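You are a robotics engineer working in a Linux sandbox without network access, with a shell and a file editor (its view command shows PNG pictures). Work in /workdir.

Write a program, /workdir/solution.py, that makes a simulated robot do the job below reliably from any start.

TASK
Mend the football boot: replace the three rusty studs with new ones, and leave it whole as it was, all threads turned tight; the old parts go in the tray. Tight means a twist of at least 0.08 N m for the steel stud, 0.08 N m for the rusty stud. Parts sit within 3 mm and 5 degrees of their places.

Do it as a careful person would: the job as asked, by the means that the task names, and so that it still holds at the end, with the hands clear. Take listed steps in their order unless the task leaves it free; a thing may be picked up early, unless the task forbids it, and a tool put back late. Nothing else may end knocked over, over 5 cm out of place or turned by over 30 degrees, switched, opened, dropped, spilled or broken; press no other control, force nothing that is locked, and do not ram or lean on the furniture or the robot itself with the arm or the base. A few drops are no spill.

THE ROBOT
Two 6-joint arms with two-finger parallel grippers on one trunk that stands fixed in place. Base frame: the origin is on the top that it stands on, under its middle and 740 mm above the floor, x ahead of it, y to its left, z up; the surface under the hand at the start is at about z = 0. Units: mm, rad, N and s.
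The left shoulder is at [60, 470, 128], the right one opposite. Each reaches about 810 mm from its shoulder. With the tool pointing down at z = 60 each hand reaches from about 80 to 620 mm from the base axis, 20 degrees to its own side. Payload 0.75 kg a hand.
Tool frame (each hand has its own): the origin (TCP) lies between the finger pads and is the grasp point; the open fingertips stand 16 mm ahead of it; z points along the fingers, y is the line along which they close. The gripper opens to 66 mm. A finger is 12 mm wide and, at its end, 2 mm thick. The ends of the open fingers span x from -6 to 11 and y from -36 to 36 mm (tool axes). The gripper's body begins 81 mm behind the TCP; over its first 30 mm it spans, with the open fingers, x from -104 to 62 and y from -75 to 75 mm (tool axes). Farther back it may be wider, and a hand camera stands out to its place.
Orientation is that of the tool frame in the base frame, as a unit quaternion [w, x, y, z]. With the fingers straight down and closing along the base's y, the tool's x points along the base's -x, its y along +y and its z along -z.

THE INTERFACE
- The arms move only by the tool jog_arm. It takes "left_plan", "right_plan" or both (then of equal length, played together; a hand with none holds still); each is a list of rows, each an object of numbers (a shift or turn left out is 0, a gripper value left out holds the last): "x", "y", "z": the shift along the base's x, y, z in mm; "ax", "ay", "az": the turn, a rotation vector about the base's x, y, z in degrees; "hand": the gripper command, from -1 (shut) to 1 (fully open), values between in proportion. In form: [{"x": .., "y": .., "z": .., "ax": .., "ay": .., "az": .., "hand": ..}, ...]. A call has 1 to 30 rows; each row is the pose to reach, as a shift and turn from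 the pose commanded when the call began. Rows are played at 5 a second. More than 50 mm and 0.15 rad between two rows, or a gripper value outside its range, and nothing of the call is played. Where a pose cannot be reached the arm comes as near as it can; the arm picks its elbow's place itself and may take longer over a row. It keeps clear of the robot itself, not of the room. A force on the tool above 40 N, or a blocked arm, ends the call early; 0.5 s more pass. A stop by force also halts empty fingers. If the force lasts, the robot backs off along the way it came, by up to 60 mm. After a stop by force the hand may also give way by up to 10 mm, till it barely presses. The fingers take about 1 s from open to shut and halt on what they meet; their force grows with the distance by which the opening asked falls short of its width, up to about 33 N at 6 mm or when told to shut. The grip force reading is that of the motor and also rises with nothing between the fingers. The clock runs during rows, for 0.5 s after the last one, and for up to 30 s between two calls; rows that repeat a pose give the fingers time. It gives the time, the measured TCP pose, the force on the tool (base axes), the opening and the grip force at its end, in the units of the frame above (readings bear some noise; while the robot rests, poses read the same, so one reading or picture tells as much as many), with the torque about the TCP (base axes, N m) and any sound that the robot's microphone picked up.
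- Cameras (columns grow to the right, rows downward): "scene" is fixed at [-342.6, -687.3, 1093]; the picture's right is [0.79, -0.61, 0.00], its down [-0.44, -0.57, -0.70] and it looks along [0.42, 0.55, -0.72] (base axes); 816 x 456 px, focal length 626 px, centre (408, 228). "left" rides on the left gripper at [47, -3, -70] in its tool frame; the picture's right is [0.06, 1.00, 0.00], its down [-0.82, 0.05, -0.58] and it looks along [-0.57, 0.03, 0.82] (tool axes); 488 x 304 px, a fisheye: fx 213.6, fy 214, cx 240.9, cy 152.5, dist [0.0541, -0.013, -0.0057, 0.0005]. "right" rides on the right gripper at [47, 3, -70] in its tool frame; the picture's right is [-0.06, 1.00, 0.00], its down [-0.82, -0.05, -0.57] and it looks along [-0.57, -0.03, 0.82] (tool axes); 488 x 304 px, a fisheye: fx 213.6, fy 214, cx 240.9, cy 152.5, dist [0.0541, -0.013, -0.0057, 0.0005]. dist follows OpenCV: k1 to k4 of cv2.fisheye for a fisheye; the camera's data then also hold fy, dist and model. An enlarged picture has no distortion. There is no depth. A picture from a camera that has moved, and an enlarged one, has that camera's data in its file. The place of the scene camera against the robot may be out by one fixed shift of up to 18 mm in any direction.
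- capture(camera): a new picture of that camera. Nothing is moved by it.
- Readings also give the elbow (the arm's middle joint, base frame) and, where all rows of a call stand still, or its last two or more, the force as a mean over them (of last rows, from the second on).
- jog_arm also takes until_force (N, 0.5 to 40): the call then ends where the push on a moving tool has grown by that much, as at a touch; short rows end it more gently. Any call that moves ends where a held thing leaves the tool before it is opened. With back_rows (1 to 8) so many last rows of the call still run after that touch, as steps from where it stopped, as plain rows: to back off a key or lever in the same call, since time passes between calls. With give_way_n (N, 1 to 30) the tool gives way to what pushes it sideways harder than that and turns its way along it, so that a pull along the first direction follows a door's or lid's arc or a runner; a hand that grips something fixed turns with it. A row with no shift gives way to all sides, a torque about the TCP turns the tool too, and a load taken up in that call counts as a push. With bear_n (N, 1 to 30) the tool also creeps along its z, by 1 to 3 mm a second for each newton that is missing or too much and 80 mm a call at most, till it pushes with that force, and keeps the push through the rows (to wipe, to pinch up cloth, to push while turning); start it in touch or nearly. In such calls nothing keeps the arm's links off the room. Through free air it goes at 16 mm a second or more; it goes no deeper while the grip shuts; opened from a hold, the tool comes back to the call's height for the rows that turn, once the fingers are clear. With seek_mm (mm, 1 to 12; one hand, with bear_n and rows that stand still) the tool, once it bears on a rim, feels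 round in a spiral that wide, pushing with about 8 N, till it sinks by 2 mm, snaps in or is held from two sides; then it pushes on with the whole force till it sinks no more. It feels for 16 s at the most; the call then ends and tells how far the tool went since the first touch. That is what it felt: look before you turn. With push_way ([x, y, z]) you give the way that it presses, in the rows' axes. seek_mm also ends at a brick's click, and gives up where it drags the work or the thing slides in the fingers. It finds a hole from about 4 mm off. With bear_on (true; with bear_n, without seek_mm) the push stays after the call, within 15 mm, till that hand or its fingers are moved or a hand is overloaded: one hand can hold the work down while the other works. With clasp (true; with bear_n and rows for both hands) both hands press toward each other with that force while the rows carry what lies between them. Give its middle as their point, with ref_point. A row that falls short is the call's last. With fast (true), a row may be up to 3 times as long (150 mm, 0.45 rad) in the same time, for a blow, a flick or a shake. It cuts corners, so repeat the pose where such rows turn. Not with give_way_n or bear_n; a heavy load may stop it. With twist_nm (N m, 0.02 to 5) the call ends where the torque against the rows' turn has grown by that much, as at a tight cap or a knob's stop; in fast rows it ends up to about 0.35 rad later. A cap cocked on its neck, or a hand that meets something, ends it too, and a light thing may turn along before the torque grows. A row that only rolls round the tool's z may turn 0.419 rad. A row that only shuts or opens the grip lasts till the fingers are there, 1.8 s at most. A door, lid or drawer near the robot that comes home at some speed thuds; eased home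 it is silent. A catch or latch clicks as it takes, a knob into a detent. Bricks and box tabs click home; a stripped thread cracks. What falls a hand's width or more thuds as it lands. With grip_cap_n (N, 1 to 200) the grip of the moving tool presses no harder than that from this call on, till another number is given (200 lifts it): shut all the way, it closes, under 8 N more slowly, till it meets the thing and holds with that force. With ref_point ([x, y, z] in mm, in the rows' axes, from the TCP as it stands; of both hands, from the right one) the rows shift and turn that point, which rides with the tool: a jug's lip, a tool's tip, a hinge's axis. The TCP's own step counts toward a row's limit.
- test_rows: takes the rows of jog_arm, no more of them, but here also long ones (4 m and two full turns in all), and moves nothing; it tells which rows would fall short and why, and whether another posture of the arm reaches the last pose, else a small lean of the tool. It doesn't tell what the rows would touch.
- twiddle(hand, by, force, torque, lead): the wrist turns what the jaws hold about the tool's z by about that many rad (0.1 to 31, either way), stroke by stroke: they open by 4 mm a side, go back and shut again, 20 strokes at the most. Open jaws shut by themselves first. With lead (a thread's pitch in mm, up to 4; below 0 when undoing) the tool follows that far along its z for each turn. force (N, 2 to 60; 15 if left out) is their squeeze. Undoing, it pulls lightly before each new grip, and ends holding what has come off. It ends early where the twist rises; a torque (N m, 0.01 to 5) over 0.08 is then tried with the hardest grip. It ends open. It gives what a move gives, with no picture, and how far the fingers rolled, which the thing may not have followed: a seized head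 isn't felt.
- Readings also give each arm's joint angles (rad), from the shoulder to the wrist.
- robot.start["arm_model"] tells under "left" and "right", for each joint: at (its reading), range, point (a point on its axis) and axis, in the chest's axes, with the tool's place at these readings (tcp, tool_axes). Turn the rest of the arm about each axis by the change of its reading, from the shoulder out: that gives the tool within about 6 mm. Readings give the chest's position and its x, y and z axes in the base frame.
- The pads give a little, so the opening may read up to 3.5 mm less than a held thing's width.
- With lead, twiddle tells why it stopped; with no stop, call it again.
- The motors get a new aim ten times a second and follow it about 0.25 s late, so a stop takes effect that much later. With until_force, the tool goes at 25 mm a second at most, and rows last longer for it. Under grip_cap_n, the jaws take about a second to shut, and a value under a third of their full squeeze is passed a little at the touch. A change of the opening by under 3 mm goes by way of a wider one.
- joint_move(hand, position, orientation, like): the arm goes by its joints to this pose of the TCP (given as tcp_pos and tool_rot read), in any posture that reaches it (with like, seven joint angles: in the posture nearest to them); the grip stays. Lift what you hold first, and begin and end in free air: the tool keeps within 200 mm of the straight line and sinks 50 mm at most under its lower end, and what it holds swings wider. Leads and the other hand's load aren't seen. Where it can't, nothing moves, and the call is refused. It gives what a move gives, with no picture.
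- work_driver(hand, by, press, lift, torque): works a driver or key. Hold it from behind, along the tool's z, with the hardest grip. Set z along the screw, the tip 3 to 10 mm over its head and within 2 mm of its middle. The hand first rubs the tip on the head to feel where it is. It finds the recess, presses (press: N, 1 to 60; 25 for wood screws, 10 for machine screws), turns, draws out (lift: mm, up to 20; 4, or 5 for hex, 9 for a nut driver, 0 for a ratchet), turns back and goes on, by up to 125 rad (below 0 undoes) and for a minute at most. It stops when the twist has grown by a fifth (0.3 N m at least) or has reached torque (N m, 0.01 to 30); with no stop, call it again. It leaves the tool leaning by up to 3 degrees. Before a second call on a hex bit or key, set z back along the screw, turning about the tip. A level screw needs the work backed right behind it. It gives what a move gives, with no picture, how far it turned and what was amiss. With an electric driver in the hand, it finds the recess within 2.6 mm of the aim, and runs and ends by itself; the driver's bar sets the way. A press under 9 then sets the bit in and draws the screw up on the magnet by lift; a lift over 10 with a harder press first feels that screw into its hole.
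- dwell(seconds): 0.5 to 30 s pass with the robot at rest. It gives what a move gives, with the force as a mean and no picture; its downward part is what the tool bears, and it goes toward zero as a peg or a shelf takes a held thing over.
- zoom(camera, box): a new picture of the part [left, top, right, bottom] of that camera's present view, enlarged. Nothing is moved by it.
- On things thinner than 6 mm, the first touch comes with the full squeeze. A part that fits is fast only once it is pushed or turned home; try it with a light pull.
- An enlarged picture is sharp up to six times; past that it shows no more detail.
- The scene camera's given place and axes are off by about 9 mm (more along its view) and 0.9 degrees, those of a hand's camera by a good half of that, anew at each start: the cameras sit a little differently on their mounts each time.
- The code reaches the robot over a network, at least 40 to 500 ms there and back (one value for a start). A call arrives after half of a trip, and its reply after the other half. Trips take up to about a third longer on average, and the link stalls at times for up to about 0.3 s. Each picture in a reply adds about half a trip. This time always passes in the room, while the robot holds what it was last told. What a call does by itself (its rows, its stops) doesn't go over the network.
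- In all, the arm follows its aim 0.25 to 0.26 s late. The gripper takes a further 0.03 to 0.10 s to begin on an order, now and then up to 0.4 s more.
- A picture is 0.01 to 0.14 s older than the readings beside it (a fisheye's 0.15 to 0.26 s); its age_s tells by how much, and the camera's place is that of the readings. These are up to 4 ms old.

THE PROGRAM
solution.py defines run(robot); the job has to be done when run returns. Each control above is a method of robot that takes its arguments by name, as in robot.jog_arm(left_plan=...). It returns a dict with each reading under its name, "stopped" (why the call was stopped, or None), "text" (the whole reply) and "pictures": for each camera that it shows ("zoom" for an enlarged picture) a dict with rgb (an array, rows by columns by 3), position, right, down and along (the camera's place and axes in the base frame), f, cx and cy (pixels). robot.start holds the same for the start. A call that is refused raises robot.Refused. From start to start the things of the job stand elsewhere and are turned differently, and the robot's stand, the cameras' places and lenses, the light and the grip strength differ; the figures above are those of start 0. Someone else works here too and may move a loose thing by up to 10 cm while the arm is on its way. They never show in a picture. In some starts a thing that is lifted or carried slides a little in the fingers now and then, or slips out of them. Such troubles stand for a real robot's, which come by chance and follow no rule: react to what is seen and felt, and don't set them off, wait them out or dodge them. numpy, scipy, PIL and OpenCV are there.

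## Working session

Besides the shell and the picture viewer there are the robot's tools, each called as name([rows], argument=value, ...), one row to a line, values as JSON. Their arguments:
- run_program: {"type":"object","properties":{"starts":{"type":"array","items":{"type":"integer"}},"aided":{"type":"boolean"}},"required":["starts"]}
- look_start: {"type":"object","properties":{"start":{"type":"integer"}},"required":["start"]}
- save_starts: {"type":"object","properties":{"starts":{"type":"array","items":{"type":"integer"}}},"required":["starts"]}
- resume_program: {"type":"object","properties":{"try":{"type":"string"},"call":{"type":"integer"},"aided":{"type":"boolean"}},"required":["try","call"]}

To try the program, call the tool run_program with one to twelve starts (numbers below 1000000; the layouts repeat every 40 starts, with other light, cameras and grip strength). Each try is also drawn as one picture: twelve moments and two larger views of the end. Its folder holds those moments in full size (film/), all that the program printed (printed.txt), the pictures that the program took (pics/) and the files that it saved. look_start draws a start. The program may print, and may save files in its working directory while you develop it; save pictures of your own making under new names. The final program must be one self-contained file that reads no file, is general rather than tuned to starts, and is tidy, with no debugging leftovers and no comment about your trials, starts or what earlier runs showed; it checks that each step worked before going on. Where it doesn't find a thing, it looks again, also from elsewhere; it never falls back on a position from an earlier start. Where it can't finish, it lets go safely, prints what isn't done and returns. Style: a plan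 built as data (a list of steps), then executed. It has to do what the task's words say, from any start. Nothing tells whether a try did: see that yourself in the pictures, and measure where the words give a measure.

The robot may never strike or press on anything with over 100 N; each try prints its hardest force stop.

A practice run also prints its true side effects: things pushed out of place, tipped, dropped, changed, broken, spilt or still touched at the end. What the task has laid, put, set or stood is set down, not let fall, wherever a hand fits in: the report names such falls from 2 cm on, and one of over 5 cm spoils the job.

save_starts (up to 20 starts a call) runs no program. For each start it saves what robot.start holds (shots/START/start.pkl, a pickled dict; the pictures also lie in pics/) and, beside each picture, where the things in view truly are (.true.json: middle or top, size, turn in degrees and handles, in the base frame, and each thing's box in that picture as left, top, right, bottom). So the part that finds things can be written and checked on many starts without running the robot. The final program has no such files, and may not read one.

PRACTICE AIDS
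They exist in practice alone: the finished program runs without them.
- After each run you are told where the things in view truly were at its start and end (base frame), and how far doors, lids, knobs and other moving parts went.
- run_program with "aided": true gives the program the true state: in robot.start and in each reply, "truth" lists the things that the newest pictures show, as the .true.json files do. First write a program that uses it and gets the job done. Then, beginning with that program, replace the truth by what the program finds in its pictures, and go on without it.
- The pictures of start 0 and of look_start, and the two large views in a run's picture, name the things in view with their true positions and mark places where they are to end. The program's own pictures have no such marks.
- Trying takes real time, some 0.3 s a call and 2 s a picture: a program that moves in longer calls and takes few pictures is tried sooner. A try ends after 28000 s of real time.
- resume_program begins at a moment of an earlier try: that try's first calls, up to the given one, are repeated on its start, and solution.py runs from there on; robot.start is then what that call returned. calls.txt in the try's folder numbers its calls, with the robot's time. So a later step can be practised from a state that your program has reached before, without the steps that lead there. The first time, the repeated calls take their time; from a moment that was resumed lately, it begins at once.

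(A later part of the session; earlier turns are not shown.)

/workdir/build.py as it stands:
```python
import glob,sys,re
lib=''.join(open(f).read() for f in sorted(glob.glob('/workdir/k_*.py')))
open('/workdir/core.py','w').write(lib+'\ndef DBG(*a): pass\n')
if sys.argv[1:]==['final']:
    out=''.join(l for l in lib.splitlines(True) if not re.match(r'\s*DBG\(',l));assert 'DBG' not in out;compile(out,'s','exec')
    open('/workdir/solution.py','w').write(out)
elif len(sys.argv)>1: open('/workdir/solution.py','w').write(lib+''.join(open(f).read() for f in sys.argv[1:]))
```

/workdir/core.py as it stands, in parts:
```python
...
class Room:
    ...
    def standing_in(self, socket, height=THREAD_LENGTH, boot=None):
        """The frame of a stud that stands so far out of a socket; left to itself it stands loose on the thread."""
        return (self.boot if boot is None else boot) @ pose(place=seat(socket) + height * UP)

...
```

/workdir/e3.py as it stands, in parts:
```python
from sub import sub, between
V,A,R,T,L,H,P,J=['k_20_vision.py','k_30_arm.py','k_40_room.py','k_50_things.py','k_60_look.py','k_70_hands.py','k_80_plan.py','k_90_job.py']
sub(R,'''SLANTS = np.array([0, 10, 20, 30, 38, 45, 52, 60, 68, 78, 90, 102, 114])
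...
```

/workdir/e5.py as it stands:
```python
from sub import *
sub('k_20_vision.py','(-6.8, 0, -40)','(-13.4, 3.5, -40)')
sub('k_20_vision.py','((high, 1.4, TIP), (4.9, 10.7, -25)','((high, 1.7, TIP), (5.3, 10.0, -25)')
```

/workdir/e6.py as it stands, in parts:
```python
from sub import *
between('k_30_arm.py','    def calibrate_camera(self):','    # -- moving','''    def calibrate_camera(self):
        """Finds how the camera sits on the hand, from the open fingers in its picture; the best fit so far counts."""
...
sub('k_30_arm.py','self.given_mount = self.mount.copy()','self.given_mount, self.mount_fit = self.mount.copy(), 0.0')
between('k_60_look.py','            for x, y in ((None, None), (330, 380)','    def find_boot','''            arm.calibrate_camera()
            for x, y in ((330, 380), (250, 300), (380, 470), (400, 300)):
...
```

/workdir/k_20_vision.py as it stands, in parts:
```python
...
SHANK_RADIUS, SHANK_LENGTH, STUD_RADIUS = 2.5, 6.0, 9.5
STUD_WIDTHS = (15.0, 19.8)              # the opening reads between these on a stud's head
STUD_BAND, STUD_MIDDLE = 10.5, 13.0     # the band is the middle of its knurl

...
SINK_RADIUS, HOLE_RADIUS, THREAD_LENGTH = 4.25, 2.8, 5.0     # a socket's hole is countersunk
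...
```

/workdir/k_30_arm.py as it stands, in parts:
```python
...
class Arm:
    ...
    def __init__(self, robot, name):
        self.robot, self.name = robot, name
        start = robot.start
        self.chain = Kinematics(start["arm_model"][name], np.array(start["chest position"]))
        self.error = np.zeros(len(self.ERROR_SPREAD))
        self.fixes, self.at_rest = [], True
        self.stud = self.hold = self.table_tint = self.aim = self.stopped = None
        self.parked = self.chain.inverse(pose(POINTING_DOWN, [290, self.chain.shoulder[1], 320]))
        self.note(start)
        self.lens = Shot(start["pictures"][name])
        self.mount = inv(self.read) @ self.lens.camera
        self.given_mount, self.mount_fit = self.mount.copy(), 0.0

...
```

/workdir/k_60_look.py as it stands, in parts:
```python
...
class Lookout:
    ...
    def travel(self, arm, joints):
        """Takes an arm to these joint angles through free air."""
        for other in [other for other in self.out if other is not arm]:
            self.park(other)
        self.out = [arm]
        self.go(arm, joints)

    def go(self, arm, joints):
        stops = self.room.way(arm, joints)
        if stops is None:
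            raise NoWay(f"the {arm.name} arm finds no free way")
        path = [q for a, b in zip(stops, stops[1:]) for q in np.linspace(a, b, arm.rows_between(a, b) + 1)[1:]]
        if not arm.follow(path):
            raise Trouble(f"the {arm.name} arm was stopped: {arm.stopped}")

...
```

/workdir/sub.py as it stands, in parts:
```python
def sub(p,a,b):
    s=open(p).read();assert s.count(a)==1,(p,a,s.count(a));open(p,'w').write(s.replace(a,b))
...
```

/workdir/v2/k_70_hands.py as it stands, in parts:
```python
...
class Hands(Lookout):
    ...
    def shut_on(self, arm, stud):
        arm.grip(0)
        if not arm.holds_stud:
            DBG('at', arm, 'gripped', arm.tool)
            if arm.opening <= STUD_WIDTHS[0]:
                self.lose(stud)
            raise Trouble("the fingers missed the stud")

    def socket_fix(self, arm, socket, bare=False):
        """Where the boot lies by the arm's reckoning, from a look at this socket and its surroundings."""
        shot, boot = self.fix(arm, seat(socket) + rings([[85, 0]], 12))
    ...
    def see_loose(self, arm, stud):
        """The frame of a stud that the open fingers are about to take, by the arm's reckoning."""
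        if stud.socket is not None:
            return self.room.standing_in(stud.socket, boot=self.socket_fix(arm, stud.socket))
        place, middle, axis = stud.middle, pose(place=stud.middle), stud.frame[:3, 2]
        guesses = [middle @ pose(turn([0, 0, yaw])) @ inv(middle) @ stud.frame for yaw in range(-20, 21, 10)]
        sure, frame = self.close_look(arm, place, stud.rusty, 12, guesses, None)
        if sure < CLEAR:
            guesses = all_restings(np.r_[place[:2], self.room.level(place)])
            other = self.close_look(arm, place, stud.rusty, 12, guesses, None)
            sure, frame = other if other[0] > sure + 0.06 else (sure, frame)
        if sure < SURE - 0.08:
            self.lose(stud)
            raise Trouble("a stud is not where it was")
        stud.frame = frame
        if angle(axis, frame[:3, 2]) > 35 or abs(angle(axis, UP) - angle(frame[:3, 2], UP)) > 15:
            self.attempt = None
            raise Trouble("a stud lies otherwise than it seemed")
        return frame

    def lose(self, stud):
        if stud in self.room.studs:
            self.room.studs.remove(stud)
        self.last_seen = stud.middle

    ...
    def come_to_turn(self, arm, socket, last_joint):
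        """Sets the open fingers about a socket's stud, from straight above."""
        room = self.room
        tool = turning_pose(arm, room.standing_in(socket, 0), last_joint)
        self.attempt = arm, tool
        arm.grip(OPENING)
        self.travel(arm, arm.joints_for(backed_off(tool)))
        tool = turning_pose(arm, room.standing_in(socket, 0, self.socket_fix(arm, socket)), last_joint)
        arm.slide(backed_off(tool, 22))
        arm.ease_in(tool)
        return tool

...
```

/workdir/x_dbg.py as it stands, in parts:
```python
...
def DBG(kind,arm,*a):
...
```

```bash
cd /workdir; grep -h -B1 -A2 ' w 18.9' runs/04[0145]_*/log.txt | cut -c1-200; cat > e7.py <<'E'
from sub import *
sub('k_60_look.py','''        self.out = [arm]
        self.go(arm, joints)
''','''        self.out = [arm]
        try:
            self.go(arm, joints)
        except NoWay:
            self.go(arm, arm.parked)
            self.go(arm, joints)
''')
sub('k_20_vision.py','STUD_WIDTHS = (15.0, 19.8) ','STUD_WIDTHS = (15.0, 19.4) ')
sub('k_30_arm.py','''        self.fixes, self.at_rest = [], True
''','''        self.fixes, self.at_rest = [], True
        self.headroom = 0.0     # how much higher it grips a socket's stud, after its fingers have met a boss
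''')
sub('k_70_hands.py','''            if arm.opening <= STUD_WIDTHS[0]:
                self.lose(stud)
''','''            if arm.opening <= STUD_WIDTHS[0]:
                self.lose(stud)
                arm.headroom = 0.0
            elif stud.socket is not None:
                arm.headroom = min(arm.headroom + 1.5, 4.5)
''')
sub('k_70_hands.py','''            return self.room.standing_in(stud.socket, boot=self.socket_fix(arm, stud.socket))
''','''            return self.room.standing_in(stud.socket, THREAD_LENGTH + arm.headroom, self.socket_fix(arm, stud.socket))
''')
sub('k_70_hands.py','room.standing_in(socket, 0, self.socket_fix(arm, socket)), last_joint)','room.standing_in(socket, arm.headroom, self.socket_fix(arm, socket)), last_joint)')
E
python3 e7.py; cat x_5.py; python3 build.py final && python3 lint.py; python3 build.py x_dbg.py x_5.py
```

```text
161 t433 r at eased in [0.5 0.1 0.1] q7 2.80 w 31.6 F [-0.4 -0.1 -1.3] Mz 0.00 [('r', [263.0, -75.0, 164.0], -90.0, 0)]
196 t503 r at pulled [0.4 0.2 5.7] q7 -2.80 w 18.9 F [ 0.8 -0.1 -1.7] Mz 0.03 [('r', [263.0, -74.0, 175.0], -9.0, 1)]
199 t505 r held #33 0.82 [267.3 -72.9 196.9] tilt 0.0 band [-0.1 -0.2 13.9] slant -1.0 side 0.0 [('r', [263.0, -75.0, 198.0], -9.0, 1)]
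===== 199 t505 r step put_in r 2
--
81 t172 r at eased in [ 0.2  0.1 -0.3] q7 2.69 w 34.9 F [0.1 0.1 0.9] Mz 0.05 [('s', [281.0, -118.0, 13.0], 20.0, 0)]
82 t174 r at pinched [-0.2  0.1 -1.2] q7 2.69 w 18.9 F [-0.7 -1.3  0.8] Mz 0.00 [('s', [281.0, -118.0, 13.0], 19.0, 1)]
85 t182 r at dragged [ 0.5 -0.3  2.4] q7 2.60 w 18.8 F [ 0.1 -3.3 -0.6] Mz -0.02 [('s', [170.0, -79.0, 16.0], 39.0, 0)]
93 t192 r wide #25
_run=run
def run(robot):
    try: _run(Spy(robot))
    except Exception: P(traceback.format_exc());_print('CRASH')
    dump()
once ['run']
attrs never read set()
undefined set()
2172 lines; long: 0
```

```bash
cd /workdir; cat > e8.py <<'E'
from sub import *
sub('k_20_vision.py','STUD_WIDTHS = (15.0, 19.4) ','STUD_WIDTHS = (15.0, 19.8) ')
sub('k_20_vision.py',"STUD_BAND, STUD_MIDDLE =","BOSS_WIDTH = 19.3                       # and over this when the fingers shut hard on a socket's boss\nSTUD_BAND, STUD_MIDDLE =")
sub('k_70_hands.py','''        if not arm.holds_stud:
            DBG('at', arm, 'gripped\'''','''        if not STUD_WIDTHS[0] < arm.opening < BOSS_WIDTH:
            DBG('at', arm, 'gripped\'''')
E
python3 e8.py; python3 build.py final && python3 lint.py; python3 build.py x_dbg.py x_5.py
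```

```text
once ['run']
attrs never read set()
undefined set()
2173 lines; long: 0
```

run_program(starts=[151,160,171,182,193,204,215,226,237,248,259,270], aided=true)

```text
start 151: the program ran to its end; ended at 993 s after 629 calls; force stops 1, the hardest at 40 N; side effects: none; picture: runs/046_start151/film.png
truly, at the start (base frame, mm): steel stud middle [219.0, 160.0, 164.0], turned -90.0 degrees; steel stud middle [143.0, -116.0, 13.0], turned -62.0 degrees; steel stud middle [295.0, -110.0, 9.0], turned -178.0 degrees; steel stud middle [268.0, 25.0, 164.0], turned -90.0 degrees; steel stud middle [218.0, -30.0, 164.0], turned -90.0 degrees; steel stud middle [345.0, 6.0, 13.0], turned 35.0 degrees; rusty stud middle [261.0, 160.0, 164.0], turned -90.0 degrees; rusty stud middle [213.0, 25.0, 164.0], turned -90.0 degrees; rusty stud middle [267.0, -30.0, 164.0], turned -90.0 degrees; scrap tray top [355.0, 321.0, 4.0], turned -68.0 degrees; tray middle [355.0, 321.0, 14.0], turned -68.0 degrees
truly, at the end (base frame, mm): steel stud middle [219.0, 160.0, 164.0], turned -90.0 degrees; steel stud middle [213.0, 25.0, 164.0], turned -57.0 degrees; steel stud middle [267.0, -30.0, 164.0], turned -156.0 degrees; steel stud middle [268.0, 25.0, 164.0], turned -90.0 degrees; steel stud middle [218.0, -30.0, 164.0], turned -90.0 degrees; steel stud middle [261.0, 160.0, 164.0], turned -115.0 degrees; rusty stud middle [340.0, 352.0, 17.0], turned -11.0 degrees; rusty stud middle [353.0, 322.0, 17.0], turned -97.0 degrees; rusty stud middle [367.0, 288.0, 17.0], turned 50.0 degrees; scrap tray top [354.0, 321.0, 4.0], turned -68.0 degrees; tray middle [354.0, 321.0, 14.0], turned -68.0 degrees
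Done: the new studs are tight, the old ones in the tray

start 160: the program ran to its end; ended at 1240 s after 624 calls; force stops 0; side effects: none; picture: runs/046_start160/film.png
truly, at the start (base frame, mm): steel stud middle [169.0, 110.0, 164.0], turned -90.0 degrees; steel stud middle [245.0, -118.0, 13.0], turned 5.0 degrees; steel stud middle [97.0, -140.0, 13.0], turned -70.0 degrees; steel stud middle [218.0, -25.0, 164.0], turned -90.0 degrees; steel stud middle [168.0, -80.0, 164.0], turned -90.0 degrees; steel stud middle [266.0, -153.0, 13.0], turned -178.0 degrees; rusty stud middle [211.0, 110.0, 164.0], turned -90.0 degrees; rusty stud middle [163.0, -25.0, 164.0], turned -90.0 degrees; rusty stud middle [217.0, -80.0, 164.0], turned -90.0 degrees; scrap tray top [240.0, 240.0, 4.0], turned 160.0 degrees; leaflet middle [430.0, -102.0, 133.0], turned -83.0 degrees; tray middle [240.0, 240.0, 14.0], turned 160.0 degrees
truly, at the end (base frame, mm): steel stud middle [169.0, 110.0, 164.0], turned -90.0 degrees; steel stud middle [211.0, 110.0, 164.0], turned -18.0 degrees; steel stud middle [163.0, -25.0, 164.0], turned 33.0 degrees; steel stud middle [218.0, -25.0, 164.0], turned -90.0 degrees; steel stud middle [168.0, -80.0, 164.0], turned -90.0 degrees; steel stud middle [217.0, -80.0, 164.0], turned 69.0 degrees; rusty stud middle [271.0, 230.0, 17.0], turned -120.0 degrees; rusty stud middle [241.0, 240.0, 17.0], turned -169.0 degrees; rusty stud middle [210.0, 249.0, 17.0], turned -73.0 degrees; scrap tray top [240.0, 240.0, 4.0], turned 160.0 degrees; tray middle [240.0, 240.0, 14.0], turned 160.0 degrees
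Done: the new studs are tight, the old ones in the tray

start 171: the program ran to its end; ended at 1165 s after 608 calls; force stops 0; side effects: none; picture: runs/046_start171/film.png
truly, at the start (base frame, mm): steel stud middle [269.0, 160.0, 164.0], turned -90.0 degrees; steel stud middle [194.0, -318.0, 13.0], turned -176.0 degrees; steel stud middle [217.0, -255.0, 9.0], turned -87.0 degrees; steel stud middle [318.0, 25.0, 164.0], turned -90.0 degrees; steel stud middle [268.0, -30.0, 164.0], turned -90.0 degrees; steel stud middle [380.0, -108.0, 13.0], turned 179.0 degrees; rusty stud middle [311.0, 160.0, 164.0], turned -90.0 degrees; rusty stud middle [263.0, 25.0, 164.0], turned -90.0 degrees; rusty stud middle [317.0, -30.0, 164.0], turned -90.0 degrees; scrap tray top [310.0, 314.0, 4.0], turned -126.0 degrees; tray middle [310.0, 314.0, 14.0], turned -126.0 degrees
truly, at the end (base frame, mm): steel stud middle [269.0, 160.0, 164.0], turned -90.0 degrees; steel stud middle [317.0, -30.0, 164.0], turned -102.0 degrees; steel stud middle [311.0, 160.0, 164.0], turned -87.0 degrees; steel stud middle [318.0, 25.0, 164.0], turned -90.0 degrees; steel stud middle [268.0, -30.0, 164.0], turned -90.0 degrees; steel stud middle [263.0, 25.0, 164.0], turned 54.0 degrees; rusty stud middle [329.0, 343.0, 17.0], turned -60.0 degrees; rusty stud middle [308.0, 316.0, 17.0], turned -103.0 degrees; rusty stud middle [280.0, 275.0, 14.0], turned -37.0 degrees; scrap tray top [310.0, 314.0, 4.0], turned -126.0 degrees; tray middle [310.0, 314.0, 14.0], turned -126.0 degrees
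Done: the new studs are tight, the old ones in the tray

start 182: the program ran to its end; ended at 1075 s after 651 calls; force stops 0; side effects: none; picture: runs/046_start182/film.png
truly, at the start (base frame, mm): steel stud middle [219.0, 160.0, 164.0], turned -90.0 degrees; steel stud middle [172.0, 97.0, 10.0], turned 176.0 degrees; steel stud middle [125.0, 53.0, 13.0], turned -131.0 degrees; steel stud middle [268.0, 25.0, 164.0], turned -90.0 degrees; steel stud middle [218.0, -30.0, 164.0], turned -90.0 degrees; steel stud middle [304.0, -39.0, 13.0], turned 47.0 degrees; rusty stud middle [261.0, 160.0, 164.0], turned -90.0 degrees; rusty stud middle [213.0, 25.0, 164.0], turned -90.0 degrees; rusty stud middle [267.0, -30.0, 164.0], turned -90.0 degrees; scrap tray top [146.0, 273.0, 4.0], turned -113.0 degrees; tray middle [146.0, 273.0, 14.0], turned -113.0 degrees; leaflet middle [506.0, -251.0, 133.0], turned -83.0 degrees
truly, at the end (base frame, mm): steel stud middle [219.0, 160.0, 164.0], turned -90.0 degrees; steel stud middle [261.0, 160.0, 164.0], turned 25.0 degrees; steel stud middle [267.0, -30.0, 164.0], turned 160.0 degrees; steel stud middle [268.0, 25.0, 164.0], turned -90.0 degrees; steel stud middle [218.0, -30.0, 164.0], turned -90.0 degrees; steel stud middle [213.0, 25.0, 164.0], turned -74.0 degrees; rusty stud middle [160.0, 303.0, 17.0], turned -54.0 degrees; rusty stud middle [148.0, 272.0, 17.0], turned -113.0 degrees; rusty stud middle [134.0, 240.0, 17.0], turned -180.0 degrees; scrap tray top [147.0, 272.0, 4.0], turned -113.0 degrees; leaflet middle [506.0, -251.0, 133.0], turned -83.0 degrees; tray middle [147.0, 272.0, 14.0], turned -113.0 degrees
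Done: the new studs are tight, the old ones in the tray

start 193: the program ran to its end; ended at 946 s after 572 calls; force stops 0; side effects: none; picture: runs/046_start193/film.png
truly, at the start (base frame, mm): steel stud middle [269.0, 60.0, 164.0], turned -90.0 degrees; steel stud middle [170.0, -357.0, 13.0], turned 97.0 degrees; steel stud middle [196.0, -57.0, 13.0], turned -123.0 degrees; steel stud middle [318.0, -75.0, 164.0], turned -90.0 degrees; steel stud middle [268.0, -130.0, 164.0], turned -90.0 degrees; steel stud middle [191.0, -315.0, 13.0], turned -78.0 degrees; rusty stud middle [311.0, 60.0, 164.0], turned -90.0 degrees; rusty stud middle [263.0, -75.0, 164.0], turned -90.0 degrees; rusty stud middle [317.0, -130.0, 164.0], turned -90.0 degrees; scrap tray top [237.0, 173.0, 4.0], turned -85.0 degrees; leaflet middle [519.0, -277.0, 133.0], turned -94.0 degrees; tray middle [237.0, 173.0, 14.0], turned -85.0 degrees
truly, at the end (base frame, mm): steel stud middle [269.0, 60.0, 164.0], turned -90.0 degrees; steel stud middle [317.0, -130.0, 164.0], turned -53.0 degrees; steel stud middle [311.0, 60.0, 164.0], turned -158.0 degrees; steel stud middle [318.0, -75.0, 164.0], turned -90.0 degrees; steel stud middle [268.0, -130.0, 164.0], turned -90.0 degrees; steel stud middle [263.0, -75.0, 164.0], turned 68.0 degrees; rusty stud middle [248.0, 161.0, 14.0], turned -7.0 degrees; rusty stud middle [256.0, 192.0, 15.0], turned -31.0 degrees; rusty stud middle [230.0, 176.0, 14.0], turned -42.0 degrees; scrap tray top [238.0, 174.0, 4.0], turned -85.0 degrees; leaflet middle [519.0, -277.0, 133.0], turned -94.0 degrees; tray middle [238.0, 174.0, 14.0], turned -85.0 degrees
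Done: the new studs are tight, the old ones in the tray

start 204: the program ran to its end; ended at 1017 s after 670 calls; force stops 0; side effects: none; picture: runs/046_start204/film.png
truly, at the start (base frame, mm): steel stud middle [169.0, 110.0, 164.0], turned -90.0 degrees; steel stud middle [89.0, -241.0, 13.0], turned -80.0 degrees; steel stud middle [290.0, -162.0, 13.0], turned 42.0 degrees; steel stud middle [218.0, -25.0, 164.0], turned -90.0 degrees; steel stud middle [168.0, -80.0, 164.0], turned -90.0 degrees; steel stud middle [98.0, -86.0, 13.0], turned -125.0 degrees; rusty stud middle [211.0, 110.0, 164.0], turned -90.0 degrees; rusty stud middle [163.0, -25.0, 164.0], turned -90.0 degrees; rusty stud middle [217.0, -80.0, 164.0], turned -90.0 degrees; scrap tray top [233.0, 302.0, 4.0], turned -73.0 degrees; tray middle [233.0, 302.0, 14.0], turned -73.0 degrees; leaflet middle [479.0, -218.0, 133.0], turned -97.0 degrees
truly, at the end (base frame, mm): steel stud middle [169.0, 110.0, 164.0], turned -90.0 degrees; steel stud middle [217.0, -80.0, 164.0], turned -178.0 degrees; steel stud middle [163.0, -25.0, 164.0], turned 118.0 degrees; steel stud middle [218.0, -25.0, 164.0], turned -90.0 degrees; steel stud middle [168.0, -80.0, 164.0], turned -90.0 degrees; steel stud middle [211.0, 110.0, 164.0], turned 176.0 degrees; rusty stud middle [244.0, 269.0, 17.0], turned -178.0 degrees; rusty stud middle [233.0, 300.0, 17.0], turned -94.0 degrees; rusty stud middle [224.0, 331.0, 17.0], turned 46.0 degrees; scrap tray top [233.0, 301.0, 4.0], turned -73.0 degrees; tray middle [233.0, 301.0, 14.0], turned -73.0 degrees; leaflet middle [479.0, -218.0, 133.0], turned -97.0 degrees
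Planning anew: a stud is not where it was
Done: the new studs are tight, the old ones in the tray

start 215: the program ran to its end; ended at 1264 s after 737 calls; force stops 1, the hardest at 40 N; side effects: none; picture: runs/046_start215/film.png
truly, at the start (base frame, mm): steel stud middle [269.0, 110.0, 164.0], turned -90.0 degrees; steel stud middle [405.0, -252.0, 10.0], turned -83.0 degrees; steel stud middle [207.0, -4.0, 13.0], turned -112.0 degrees; steel stud middle [318.0, -25.0, 164.0], turned -90.0 degrees; steel stud middle [268.0, -80.0, 164.0], turned -90.0 degrees; rusty stud middle [311.0, 110.0, 164.0], turned -90.0 degrees; rusty stud middle [263.0, -25.0, 164.0], turned -90.0 degrees; rusty stud middle [317.0, -80.0, 164.0], turned -90.0 degrees; scrap tray top [423.0, 117.0, 4.0], turned 0.0 degrees; tray middle [423.0, 117.0, 14.0], turned 0.0 degrees; leaflet middle [546.0, -198.0, 133.0], turned -95.0 degrees
truly, at the end (base frame, mm): steel stud middle [269.0, 110.0, 164.0], turned -90.0 degrees; steel stud middle [317.0, -80.0, 164.0], turned 13.0 degrees; steel stud middle [311.0, 110.0, 164.0], turned -42.0 degrees; steel stud middle [318.0, -25.0, 164.0], turned -90.0 degrees; steel stud middle [268.0, -80.0, 164.0], turned -90.0 degrees; steel stud middle [263.0, -25.0, 164.0], turned 83.0 degrees; rusty stud middle [409.0, 115.0, 14.0], turned -91.0 degrees; rusty stud middle [422.0, 97.0, 13.0], turned 175.0 degrees; rusty stud middle [435.0, 150.0, 13.0], turned -1.0 degrees; scrap tray top [423.0, 117.0, 4.0], turned 0.0 degrees; leaflet middle [546.0, -198.0, 133.0], turned -95.0 degrees
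Done: the new studs are tight, the old ones in the tray

start 226: the program ran to its end; ended at 1091 s after 615 calls; force stops 0; side effects: none; picture: runs/046_start226/film.png
truly, at the start (base frame, mm): steel stud middle [269.0, 210.0, 164.0], turned -90.0 degrees; steel stud middle [413.0, 111.0, 13.0], turned -178.0 degrees; steel stud middle [352.0, -57.0, 13.0], turned -29.0 degrees; steel stud middle [318.0, 75.0, 164.0], turned -90.0 degrees; steel stud middle [268.0, 20.0, 164.0], turned -90.0 degrees; steel stud middle [282.0, -72.0, 13.0], turned 145.0 degrees; rusty stud middle [311.0, 210.0, 164.0], turned -90.0 degrees; rusty stud middle [263.0, 75.0, 164.0], turned -90.0 degrees; rusty stud middle [317.0, 20.0, 164.0], turned -90.0 degrees; scrap tray top [314.0, 324.0, 4.0], turned -12.0 degrees; tray middle [314.0, 324.0, 14.0], turned -12.0 degrees
truly, at the end (base frame, mm): steel stud middle [269.0, 210.0, 164.0], turned -90.0 degrees; steel stud middle [311.0, 210.0, 164.0], turned 15.0 degrees; steel stud middle [317.0, 20.0, 164.0], turned -47.0 degrees; steel stud middle [318.0, 75.0, 164.0], turned -90.0 degrees; steel stud middle [268.0, 20.0, 164.0], turned -90.0 degrees; steel stud middle [263.0, 75.0, 164.0], turned 170.0 degrees; rusty stud middle [283.0, 330.0, 17.0], turned 56.0 degrees; rusty stud middle [348.0, 316.0, 17.0], turned -113.0 degrees; rusty stud middle [316.0, 323.0, 17.0], turned -68.0 degrees; scrap tray top [315.0, 324.0, 4.0], turned -12.0 degrees; tray middle [315.0, 324.0, 14.0], turned -12.0 degrees
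Planning anew: a stud is not where it was
Done: the new studs are tight, the old ones in the tray

start 237: the program ran to its end; ended at 1048 s after 643 calls; force stops 2, the hardest at 53 N; side effects: none; picture: runs/046_start237/film.png
truly, at the start (base frame, mm): steel stud middle [219.0, 160.0, 164.0], turned -90.0 degrees; steel stud middle [304.0, -26.0, 13.0], turned 20.0 degrees; steel stud middle [167.0, -15.0, 13.0], turned -35.0 degrees; steel stud middle [268.0, 25.0, 164.0], turned -90.0 degrees; steel stud middle [218.0, -30.0, 164.0], turned -90.0 degrees; steel stud middle [151.0, -187.0, 13.0], turned -171.0 degrees; rusty stud middle [261.0, 160.0, 164.0], turned -90.0 degrees; rusty stud middle [213.0, 25.0, 164.0], turned -90.0 degrees; rusty stud middle [267.0, -30.0, 164.0], turned -90.0 degrees; scrap tray top [124.0, 270.0, 4.0], turned -70.0 degrees; tray middle [124.0, 270.0, 14.0], turned -70.0 degrees
truly, at the end (base frame, mm): steel stud middle [219.0, 160.0, 164.0], turned -90.0 degrees; steel stud middle [261.0, 160.0, 164.0], turned -38.0 degrees; steel stud middle [267.0, -30.0, 164.0], turned -174.0 degrees; steel stud middle [268.0, 25.0, 164.0], turned -90.0 degrees; steel stud middle [218.0, -30.0, 164.0], turned -90.0 degrees; steel stud middle [213.0, 25.0, 164.0], turned -45.0 degrees; rusty stud middle [141.0, 226.0, 14.0], turned -163.0 degrees; rusty stud middle [153.0, 259.0, 14.0], turned 15.0 degrees; rusty stud middle [107.0, 282.0, 14.0], turned -159.0 degrees; scrap tray top [124.0, 271.0, 4.0], turned -70.0 degrees; tray middle [124.0, 271.0, 14.0], turned -70.0 degrees
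Done: the new studs are tight, the old ones in the tray

start 248: the program ran to its end; ended at 981 s after 583 calls; force stops 0; side effects: none; picture: runs/046_start248/film.png
truly, at the start (base frame, mm): steel stud middle [219.0, 210.0, 164.0], turned -90.0 degrees; steel stud middle [317.0, 103.0, 13.0], turned 21.0 degrees; steel stud middle [133.0, -248.0, 13.0], turned 133.0 degrees; steel stud middle [268.0, 75.0, 164.0], turned -90.0 degrees; steel stud middle [218.0, 20.0, 164.0], turned -90.0 degrees; steel stud middle [185.0, -53.0, 13.0], turned -9.0 degrees; rusty stud middle [261.0, 210.0, 164.0], turned -90.0 degrees; rusty stud middle [213.0, 75.0, 164.0], turned -90.0 degrees; rusty stud middle [267.0, 20.0, 164.0], turned -90.0 degrees; scrap tray top [239.0, 364.0, 4.0], turned -79.0 degrees; tray middle [239.0, 364.0, 14.0], turned -79.0 degrees; leaflet middle [509.0, -180.0, 133.0], turned -100.0 degrees
truly, at the end (base frame, mm): steel stud middle [219.0, 210.0, 164.0], turned -90.0 degrees; steel stud middle [213.0, 75.0, 164.0], turned -150.0 degrees; steel stud middle [267.0, 20.0, 164.0], turned 36.0 degrees; steel stud middle [268.0, 75.0, 164.0], turned -90.0 degrees; steel stud middle [218.0, 20.0, 164.0], turned -90.0 degrees; steel stud middle [261.0, 210.0, 164.0], turned -177.0 degrees; rusty stud middle [242.0, 346.0, 14.0], turned 30.0 degrees; rusty stud middle [228.0, 411.0, 13.0], turned 10.0 degrees; rusty stud middle [237.0, 375.0, 15.0], turned -115.0 degrees; scrap tray top [239.0, 364.0, 4.0], turned -79.0 degrees; tray middle [239.0, 364.0, 14.0], turned -79.0 degrees; leaflet middle [509.0, -180.0, 133.0], turned -100.0 degrees
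Done: the new studs are tight, the old ones in the tray

start 259: the program ran to its end; ended at 1002 s after 645 calls; force stops 0; side effects: none; picture: runs/046_start259/film.png
truly, at the start (base frame, mm): steel stud middle [169.0, 160.0, 164.0], turned -90.0 degrees; steel stud middle [237.0, -124.0, 13.0], turned -180.0 degrees; steel stud middle [94.0, -301.0, 13.0], turned -96.0 degrees; steel stud middle [218.0, 25.0, 164.0], turned -90.0 degrees; steel stud middle [168.0, -30.0, 164.0], turned -90.0 degrees; steel stud middle [225.0, -318.0, 13.0], turned 61.0 degrees; rusty stud middle [211.0, 160.0, 164.0], turned -90.0 degrees; rusty stud middle [163.0, 25.0, 164.0], turned -90.0 degrees; rusty stud middle [217.0, -30.0, 164.0], turned -90.0 degrees; scrap tray top [258.0, 370.0, 4.0], turned -79.0 degrees; tray middle [258.0, 370.0, 14.0], turned -79.0 degrees
truly, at the end (base frame, mm): steel stud middle [169.0, 160.0, 164.0], turned -90.0 degrees; steel stud middle [211.0, 160.0, 164.0], turned -134.0 degrees; steel stud middle [217.0, -30.0, 164.0], turned -164.0 degrees; steel stud middle [218.0, 25.0, 164.0], turned -90.0 degrees; steel stud middle [168.0, -30.0, 164.0], turned -90.0 degrees; steel stud middle [163.0, 25.0, 164.0], turned 71.0 degrees; rusty stud middle [264.0, 338.0, 17.0], turned -180.0 degrees; rusty stud middle [250.0, 403.0, 17.0], turned 10.0 degrees; rusty stud middle [259.0, 370.0, 17.0], turned -97.0 degrees; scrap tray top [258.0, 370.0, 4.0], turned -79.0 degrees; tray middle [258.0, 370.0, 14.0], turned -79.0 degrees
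Planning anew: the fingers do not get to the stud
Done: the new studs are tight, the old ones in the tray

start 270: the program ran to its end; ended at 1008 s after 650 calls; force stops 0; side effects: none; picture: runs/046_start270/film.png
truly, at the start (base frame, mm): steel stud middle [219.0, 60.0, 164.0], turned -90.0 degrees; steel stud middle [114.0, -240.0, 13.0], turned 171.0 degrees; steel stud middle [151.0, -238.0, 13.0], turned 124.0 degrees; steel stud middle [268.0, -75.0, 164.0], turned -90.0 degrees; steel stud middle [218.0, -130.0, 164.0], turned -90.0 degrees; steel stud middle [201.0, -203.0, 13.0], turned -34.0 degrees; rusty stud middle [261.0, 60.0, 164.0], turned -90.0 degrees; rusty stud middle [213.0, -75.0, 164.0], turned -90.0 degrees; rusty stud middle [267.0, -130.0, 164.0], turned -90.0 degrees; scrap tray top [344.0, 149.0, 4.0], turned -24.0 degrees; leaflet middle [528.0, -371.0, 133.0], turned -88.0 degrees
truly, at the end (base frame, mm): steel stud middle [219.0, 60.0, 164.0], turned -90.0 degrees; steel stud middle [267.0, -130.0, 164.0], turned -141.0 degrees; steel stud middle [213.0, -75.0, 164.0], turned -80.0 degrees; steel stud middle [268.0, -75.0, 164.0], turned -90.0 degrees; steel stud middle [218.0, -130.0, 164.0], turned -90.0 degrees; steel stud middle [261.0, 60.0, 164.0], turned -72.0 degrees; rusty stud middle [312.0, 161.0, 17.0], turned 61.0 degrees; rusty stud middle [351.0, 163.0, 14.0], turned -24.0 degrees; scrap tray top [343.0, 149.0, 4.0], turned -24.0 degrees; leaflet middle [528.0, -371.0, 133.0], turned -88.0 degrees; tray middle [343.0, 149.0, 14.0], turned -24.0 degrees
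Done: the new studs are tight, the old ones in the tray
```

```bash
cd /workdir; for s in 237 151 215; do echo $s; grep -B5 -A6 '   !' runs/046_start$s/log.txt | cut -c1-210; done; tail -25 runs/046_start270/log.txt | cut -c1-200; grep -h mount runs/046_*/log.txt | cut -c1-80
```

```text
237
534 t881 r held #81 0.83 [211.6  25.  199.4] tilt 0.2 band [ 0.5 -0.1 11. ] slant -0.3 side -0.0 [('s', [214.0, 24.0, 200.0], -30.0, 0)]
535 t881 r fix #82 0.85 [ 0.  -0.3 -0.  -0.1 -0.2 -0.1] [0.52, 0.4, 0.19, 0.16, 0.21, 0.08]
538 t884 r held #83 0.80 [211.6  25.8 183.3] tilt 0.2 band [ 0.7 -0.  10.7] slant -0.3 side -0.0 [('s', [214.0, 26.0, 183.0], -30.0, 0)]
539 t884 r fix #84 0.83 [ 0.1 -0.1 -0.2 -0.  -0.1  0. ] [0.44, 0.34, 0.18, 0.15, 0.21, 0.08]
540 t886 r at above [0.2 0.7 0.1] q7 -1.89 w 17.3 F [2.7 8.1 1.8] Mz 0.06 [('s', [214.0, 26.0, 173.0], -30.0, 0)]
   ! 541 jog_arm stopped in row 6 (right hand): the force on the tool passed its limit at 40 N (the readings are from after the stop); the commanded pose is now the measured one []
542 t889 r at pressed [0.5 0.5 1.4] q7 -1.89 w 17.5 F [0.3 2.5 1.9] Mz -0.02 [('s', [213.0, 25.0, 171.0], -29.0, 0)]
545 t892 r yield [0.1 0.2 0.1]
545 t892 r off [ 0.7  0.5 -0.3]
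547 t894 r at released [0. 0. 0.] q7 -1.88 w 32.2 F [-1.2 -2.3 -1.6] Mz 0.00 [('s', [213.0, 25.0, 169.0], -29.0, 0)]
===== 548 t896 r step screw_in r 2
552 t900 r fix #85 0.91 [-0.1  0.1 -0.3 -0.1  0.   0. ] [0.78, 0.59, 0.3, 0.23, 0.29, 0.11]
554 t903 r at eased in [-0.2 -0.  -0. ] q7 -2.80 w 32.2 F [3.  7.  1.6] Mz -0.00 [('s', [213.0, 25.0, 169.0], -29.0, 0)]
598 t982 r at rolled [-12.4   6.7   0. ] q7 1.88 w 0.0 F [-1.4 -1.4 -1.3] Mz 0.03 [('s', [213.0, 25.0, 164.0], -30.0, 0)]
   ! 601 jog_arm stopped in row 7 (right hand): the force on the tool passed its limit at 53 N (the readings are from after the stop); the commanded pose is now the measured one []
606 t996 r at rolled [-1.   0.9  0.5] q7 -1.81 w 17.5 F [ 3.2  9.5 -0.6] Mz -0.02 [('s', [213.0, 25.0, 164.0], 30.0, 0)]
614 t1006 r at rolled [-2.4  2.  -1.2] q7 -1.39 w 17.5 F [-0.7 -3.3 -0.1] Mz 0.03 [('s', [213.0, 25.0, 164.0], -29.0, 0)]
625 t1019 r at rolled [-4.7  0.9 -0.1] q7 -1.83 w 17.4 F [0.7 0.6 0.1] Mz -0.30 [('s', [213.0, 25.0, 164.0], -45.0, 0)]
630 t1024 r fix #86 0.87 [ 0.2 -0.2 -0.2 -0.  -0.1 -0. ] [0.54, 0.43, 0.19, 0.16, 0.21, 0.08]
631 t1024 r stud #87 0.91 [211.3  25.2 164.7] tilt 0.1 [('s', [213.0, 25.0, 164.0], -45.0, 0)]
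631 t1024 r height [ 0.1 -0.   0.5]
151
434 t711 r held #74 0.72 [209.   21.8 197.7] tilt 0.2 band [ 0.2 -0.1 11.7] slant -0.4 side -0.2 [('s', [214.0, 25.0, 199.0], -59.0, 1)]
435 t711 r fix #75 0.84 [ 0.2  0.2 -0.1 -0.2  0.3 -0.1] [1.13, 1.28, 0.73, 0.54, 0.49, 0.14]
438 t713 r held #76 0.78 [208.7  21.2 183.9] tilt 0.5 band [ 0.3 -0.  11.5] slant -0.3 side -0.2 [('s', [214.0, 25.0, 185.0], -59.0, 0)]
439 t713 r fix #77 0.83 [ 0.   0.  -0.2 -0.2  0.1  0.1] [1.18, 1.36, 0.87, 0.63, 0.57, 0.17]
443 t718 r at above [ 0.1 -0.1  0.7] q7 1.24 w 17.3 F [-2.  -4.2 -1.4] Mz -0.01 [('s', [212.0, 25.0, 175.0], -58.0, 1)]
   ! 444 jog_arm stopped in row 6 (right hand): the force on the tool passed its limit at 40 N (the readings are from after the stop); the commanded pose is now the measured one []
445 t720 r at pressed [ 0.4 -0.4  0.6] q7 1.23 w 17.3 F [-0.1 -2.7 -1.3] Mz -0.00 [('s', [213.0, 25.0, 171.0], -57.0, 1)]
448 t723 r yield [0.2 0.3 0.1]
448 t723 r off [ 1.  -0.2 -1.5]
450 t725 r at released [0. 0. 0.] q7 1.24 w 32.6 F [ 0.9  0.4 -0.3] Mz -0.02 [('s', [213.0, 25.0, 169.0], -57.0, 0)]
===== 451 t726 r step screw_in l 2
457 t738 l fix #78 0.91 [ 0.2  0.1  0.1 -0.2 -0.1  0. ] [0.62, 0.34, 0.36, 0.13, 0.24, 0.07]
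215
===== 641 t1108 r step put_in r 1
645 t1116 r held #102 0.85 [314.5 -80.3 197. ] tilt 0.4 band [ 3.   0.  11.6] slant -77.7 side -0.2 [('s', [315.0, -80.0, 198.0], 29.0, 1)]
646 t1116 r fix #103 0.91 [-0.2  0.2  0.2  0.1  0.1 -0.2] [0.5, 0.27, 0.59, 0.12, 0.26, 0.09]
649 t1120 r held #104 0.85 [314.3 -80.4 180.3] tilt 0.4 band [ 3.   0.1 11.5] slant -77.7 side -0.2 [('s', [315.0, -81.0, 181.0], 29.0, 1)]
650 t1120 r fix #105 0.90 [-0.2 -0.  -0.2  0.1  0.2 -0.1] [0.39, 0.22, 0.45, 0.1, 0.22, 0.09]
   ! 652 jog_arm stopped in row 1 (right hand): the force on the tool passed its limit at 40 N (the readings are from after the stop); the commanded pose is now the measured one []
653 t1124 r at above [-0.7  0.1 -3.2] q7 1.05 w 17.4 F [ 0.7  1.2 -0.3] Mz 0.02 [('s', [317.0, -80.0, 171.0], 29.0, 1)]
654 t1125 r at pressed [-0.5  0.2 -0.8] q7 1.05 w 17.4 F [-4.1 -2.5  1.8] Mz 0.03 [('s', [317.0, -80.0, 169.0], 30.0, 0)]
657 t1128 r yield [0.1 0.  0. ]
657 t1128 r off [-0.5  0.2 -0.7]
659 t1130 r at released [0. 0. 0.] q7 1.04 w 32.5 F [ 1.8  1.5 -0.4] Mz 0.02 [('s', [317.0, -80.0, 169.0], 28.0, 0)]
===== 660 t1131 r step screw_in r 1
568 t880 r at pressed [-0.2 -0.3  0. ] q7 2.68 w 17.5 F [2.9 4.7 4.9] Mz -0.01 [('s', [261.0, 60.0, 169.0], -58.0, 0)]
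571 t883 r yield [0.  0.3 0.2]
571 t883 r off [-0.1 -0.1  0.1]
573 t884 r at released [0. 0. 0.] q7 2.68 w 32.7 F [0.2 1.1 0.6] Mz 0.01 [('s', [261.0, 60.0, 169.0], -58.0, 0)]
===== 574 t886 r step screw_in l 5
579 t897 l fix #89 0.96 [-0.1 -0.5 -0.1 -0.  -0.  -0.3] [1.33, 1.24, 0.61, 0.42, 0.51, 0.23]
584 t902 l at eased in [ 0.  -0.2  0.9] q7 2.79 w 32.0 F [ 1.  -1.   0.8] Mz -0.00 [('s', [261.0, 60.0, 169.0], -58.0, 0)]
626 t975 l at rolled [ 1.9 -0.1 -0.8] q7 -1.69 w 17.8 F [ 0.5 -2.2 -0.8] Mz 0.03 [('s', [261.0, 60.0, 164.0], -54.0, 0)]
633 t986 l at rolled [ 3.7  2.3 -0.1] q7 1.83 w 17.3 F [ 2.  -1.1  0.1] Mz -0.31 [('s', [261.0, 60.0, 164.0], -72.0, 0)]
638 t990 l fix #90 0.96 [-0.1 -0.3 -0.1  0.1  0.1  0.1] [0.96, 0.88, 0.27, 0.33, 0.37, 0.17]
639 t990 l stud #91 0.90 [254.9  55.6 164.4] tilt 0.2 [('s', [261.0, 60.0, 164.0], -72.0, 0)]
639 t990 l height [-0.1 -0.   0.3]
639 t990 r plan recount_tray
===== 639 t990 r step recount_tray
643 t997 l wide #92
643 t997 l box tray 0.80 [338.1 144.5   3.1]
643 t997 l box block 0.00 False
644 t997 l stud #93 0.88 [341.7 106.3  14.3] tilt 90.0 [('r', [347.0, 111.0, 14.0], 158.0, 90)]
645 t997 l stud #94 0.88 [345.8 157.9  14.1] tilt 90.0 [('r', [351.0, 163.0, 14.0], -24.0, 90)]
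646 t997 l stud #95 0.82 [306.9 156.1  17.9] tilt 0.0 [('r', [312.0, 161.0, 17.0], 61.0, 0)]
647 t997 l stud #96 0.55 [305.5 196.7  13.9] tilt 114.0 []
647 t997 r plan 
===== 647 t997 r step back_out
===== 648 t1004 r step park r
===== 649 t1004 r step park l
8 t7 r mount 1.00 [-2.3 -1.9 -6.9  0.2 -0.1  0. ]
10 t9 l mount 1.00 [ 11.9   0.7 -19.1   0.2   0.   -0.2]
8 t14 r mount 1.00 [-0.5 -5.5 -4.8  0.1 -0.   0.1]
10 t16 l mount 1.00 [-6.1 -0.2  9.6 -0.4 -0.2  0.4]
8 t10 r mount 1.00 [-2.3 -0.9  4.3 -0.  -0.1  0.4]
10 t13 l mount 1.00 [-6.1 -0.7 -2.3 -0.1 -0.1  0.1]
8 t8 r mount 0.96 [ 2.3  4.4 -6.4  0.2 -0.1 -0.3]
10 t10 l mount 1.00 [ 1.7 -0.1 -7.  -0.  -0.1 -0.1]
8 t9 r mount 0.93 [ 4.2 -0.  -4.3  0.   0.1  0.1]
10 t11 l mount 0.97 [-1.3 -0.7 -3.8 -0.3 -0.1  0.3]
8 t8 r mount 0.99 [-5.5  4.9 -0.5  0.1 -0.1 -0. ]
10 t10 l mount 0.93 [  8.7   2.  -14.   -0.2   0.1   0.1]
8 t12 r mount 0.99 [ 1.4 -0.3  3.3 -0.2  0.   0.3]
10 t13 l mount 1.00 [-0.9  4.9  5.7 -0.1 -0.1 -0. ]
8 t7 r mount 1.00 [ 0.3 -3.1 -2.4 -0.1 -0.2  0.4]
10 t10 l mount 1.00 [ 0.7 -0.4  1.3  0.1 -0.3 -0.3]
8 t8 r mount 1.00 [13.5 -2.9 -9.8  0.1  0.   0.2]
10 t10 l mount 1.00 [-0.2 -1.5  2.2 -0.1 -0.1  0.2]
8 t8 r mount 0.99 [-2.4  4.7 -8.1  0.3  0.  -0.2]
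10 t10 l mount 1.00 [ 3.7  2.9 -2.5  0.2 -0.1 -0.5]
8 t7 r mount 0.99 [-0.2  2.4  3.7  0.4  0.1 -0.2]
10 t9 l mount 1.00 [  5.5   6.7 -13.   -0.3   0.   -0.2]
8 t8 r mount 1.00 [-1.8  0.5  3.   0.3 -0.2 -0.1]
10 t10 l mount 0.88 [-0.2 -4.1 -8.5 -0.   0.  -0. ]
13 t14 l mount 1.00 [-0.2 -4.2 -8.5 -0.  -0.  -0.1]
```

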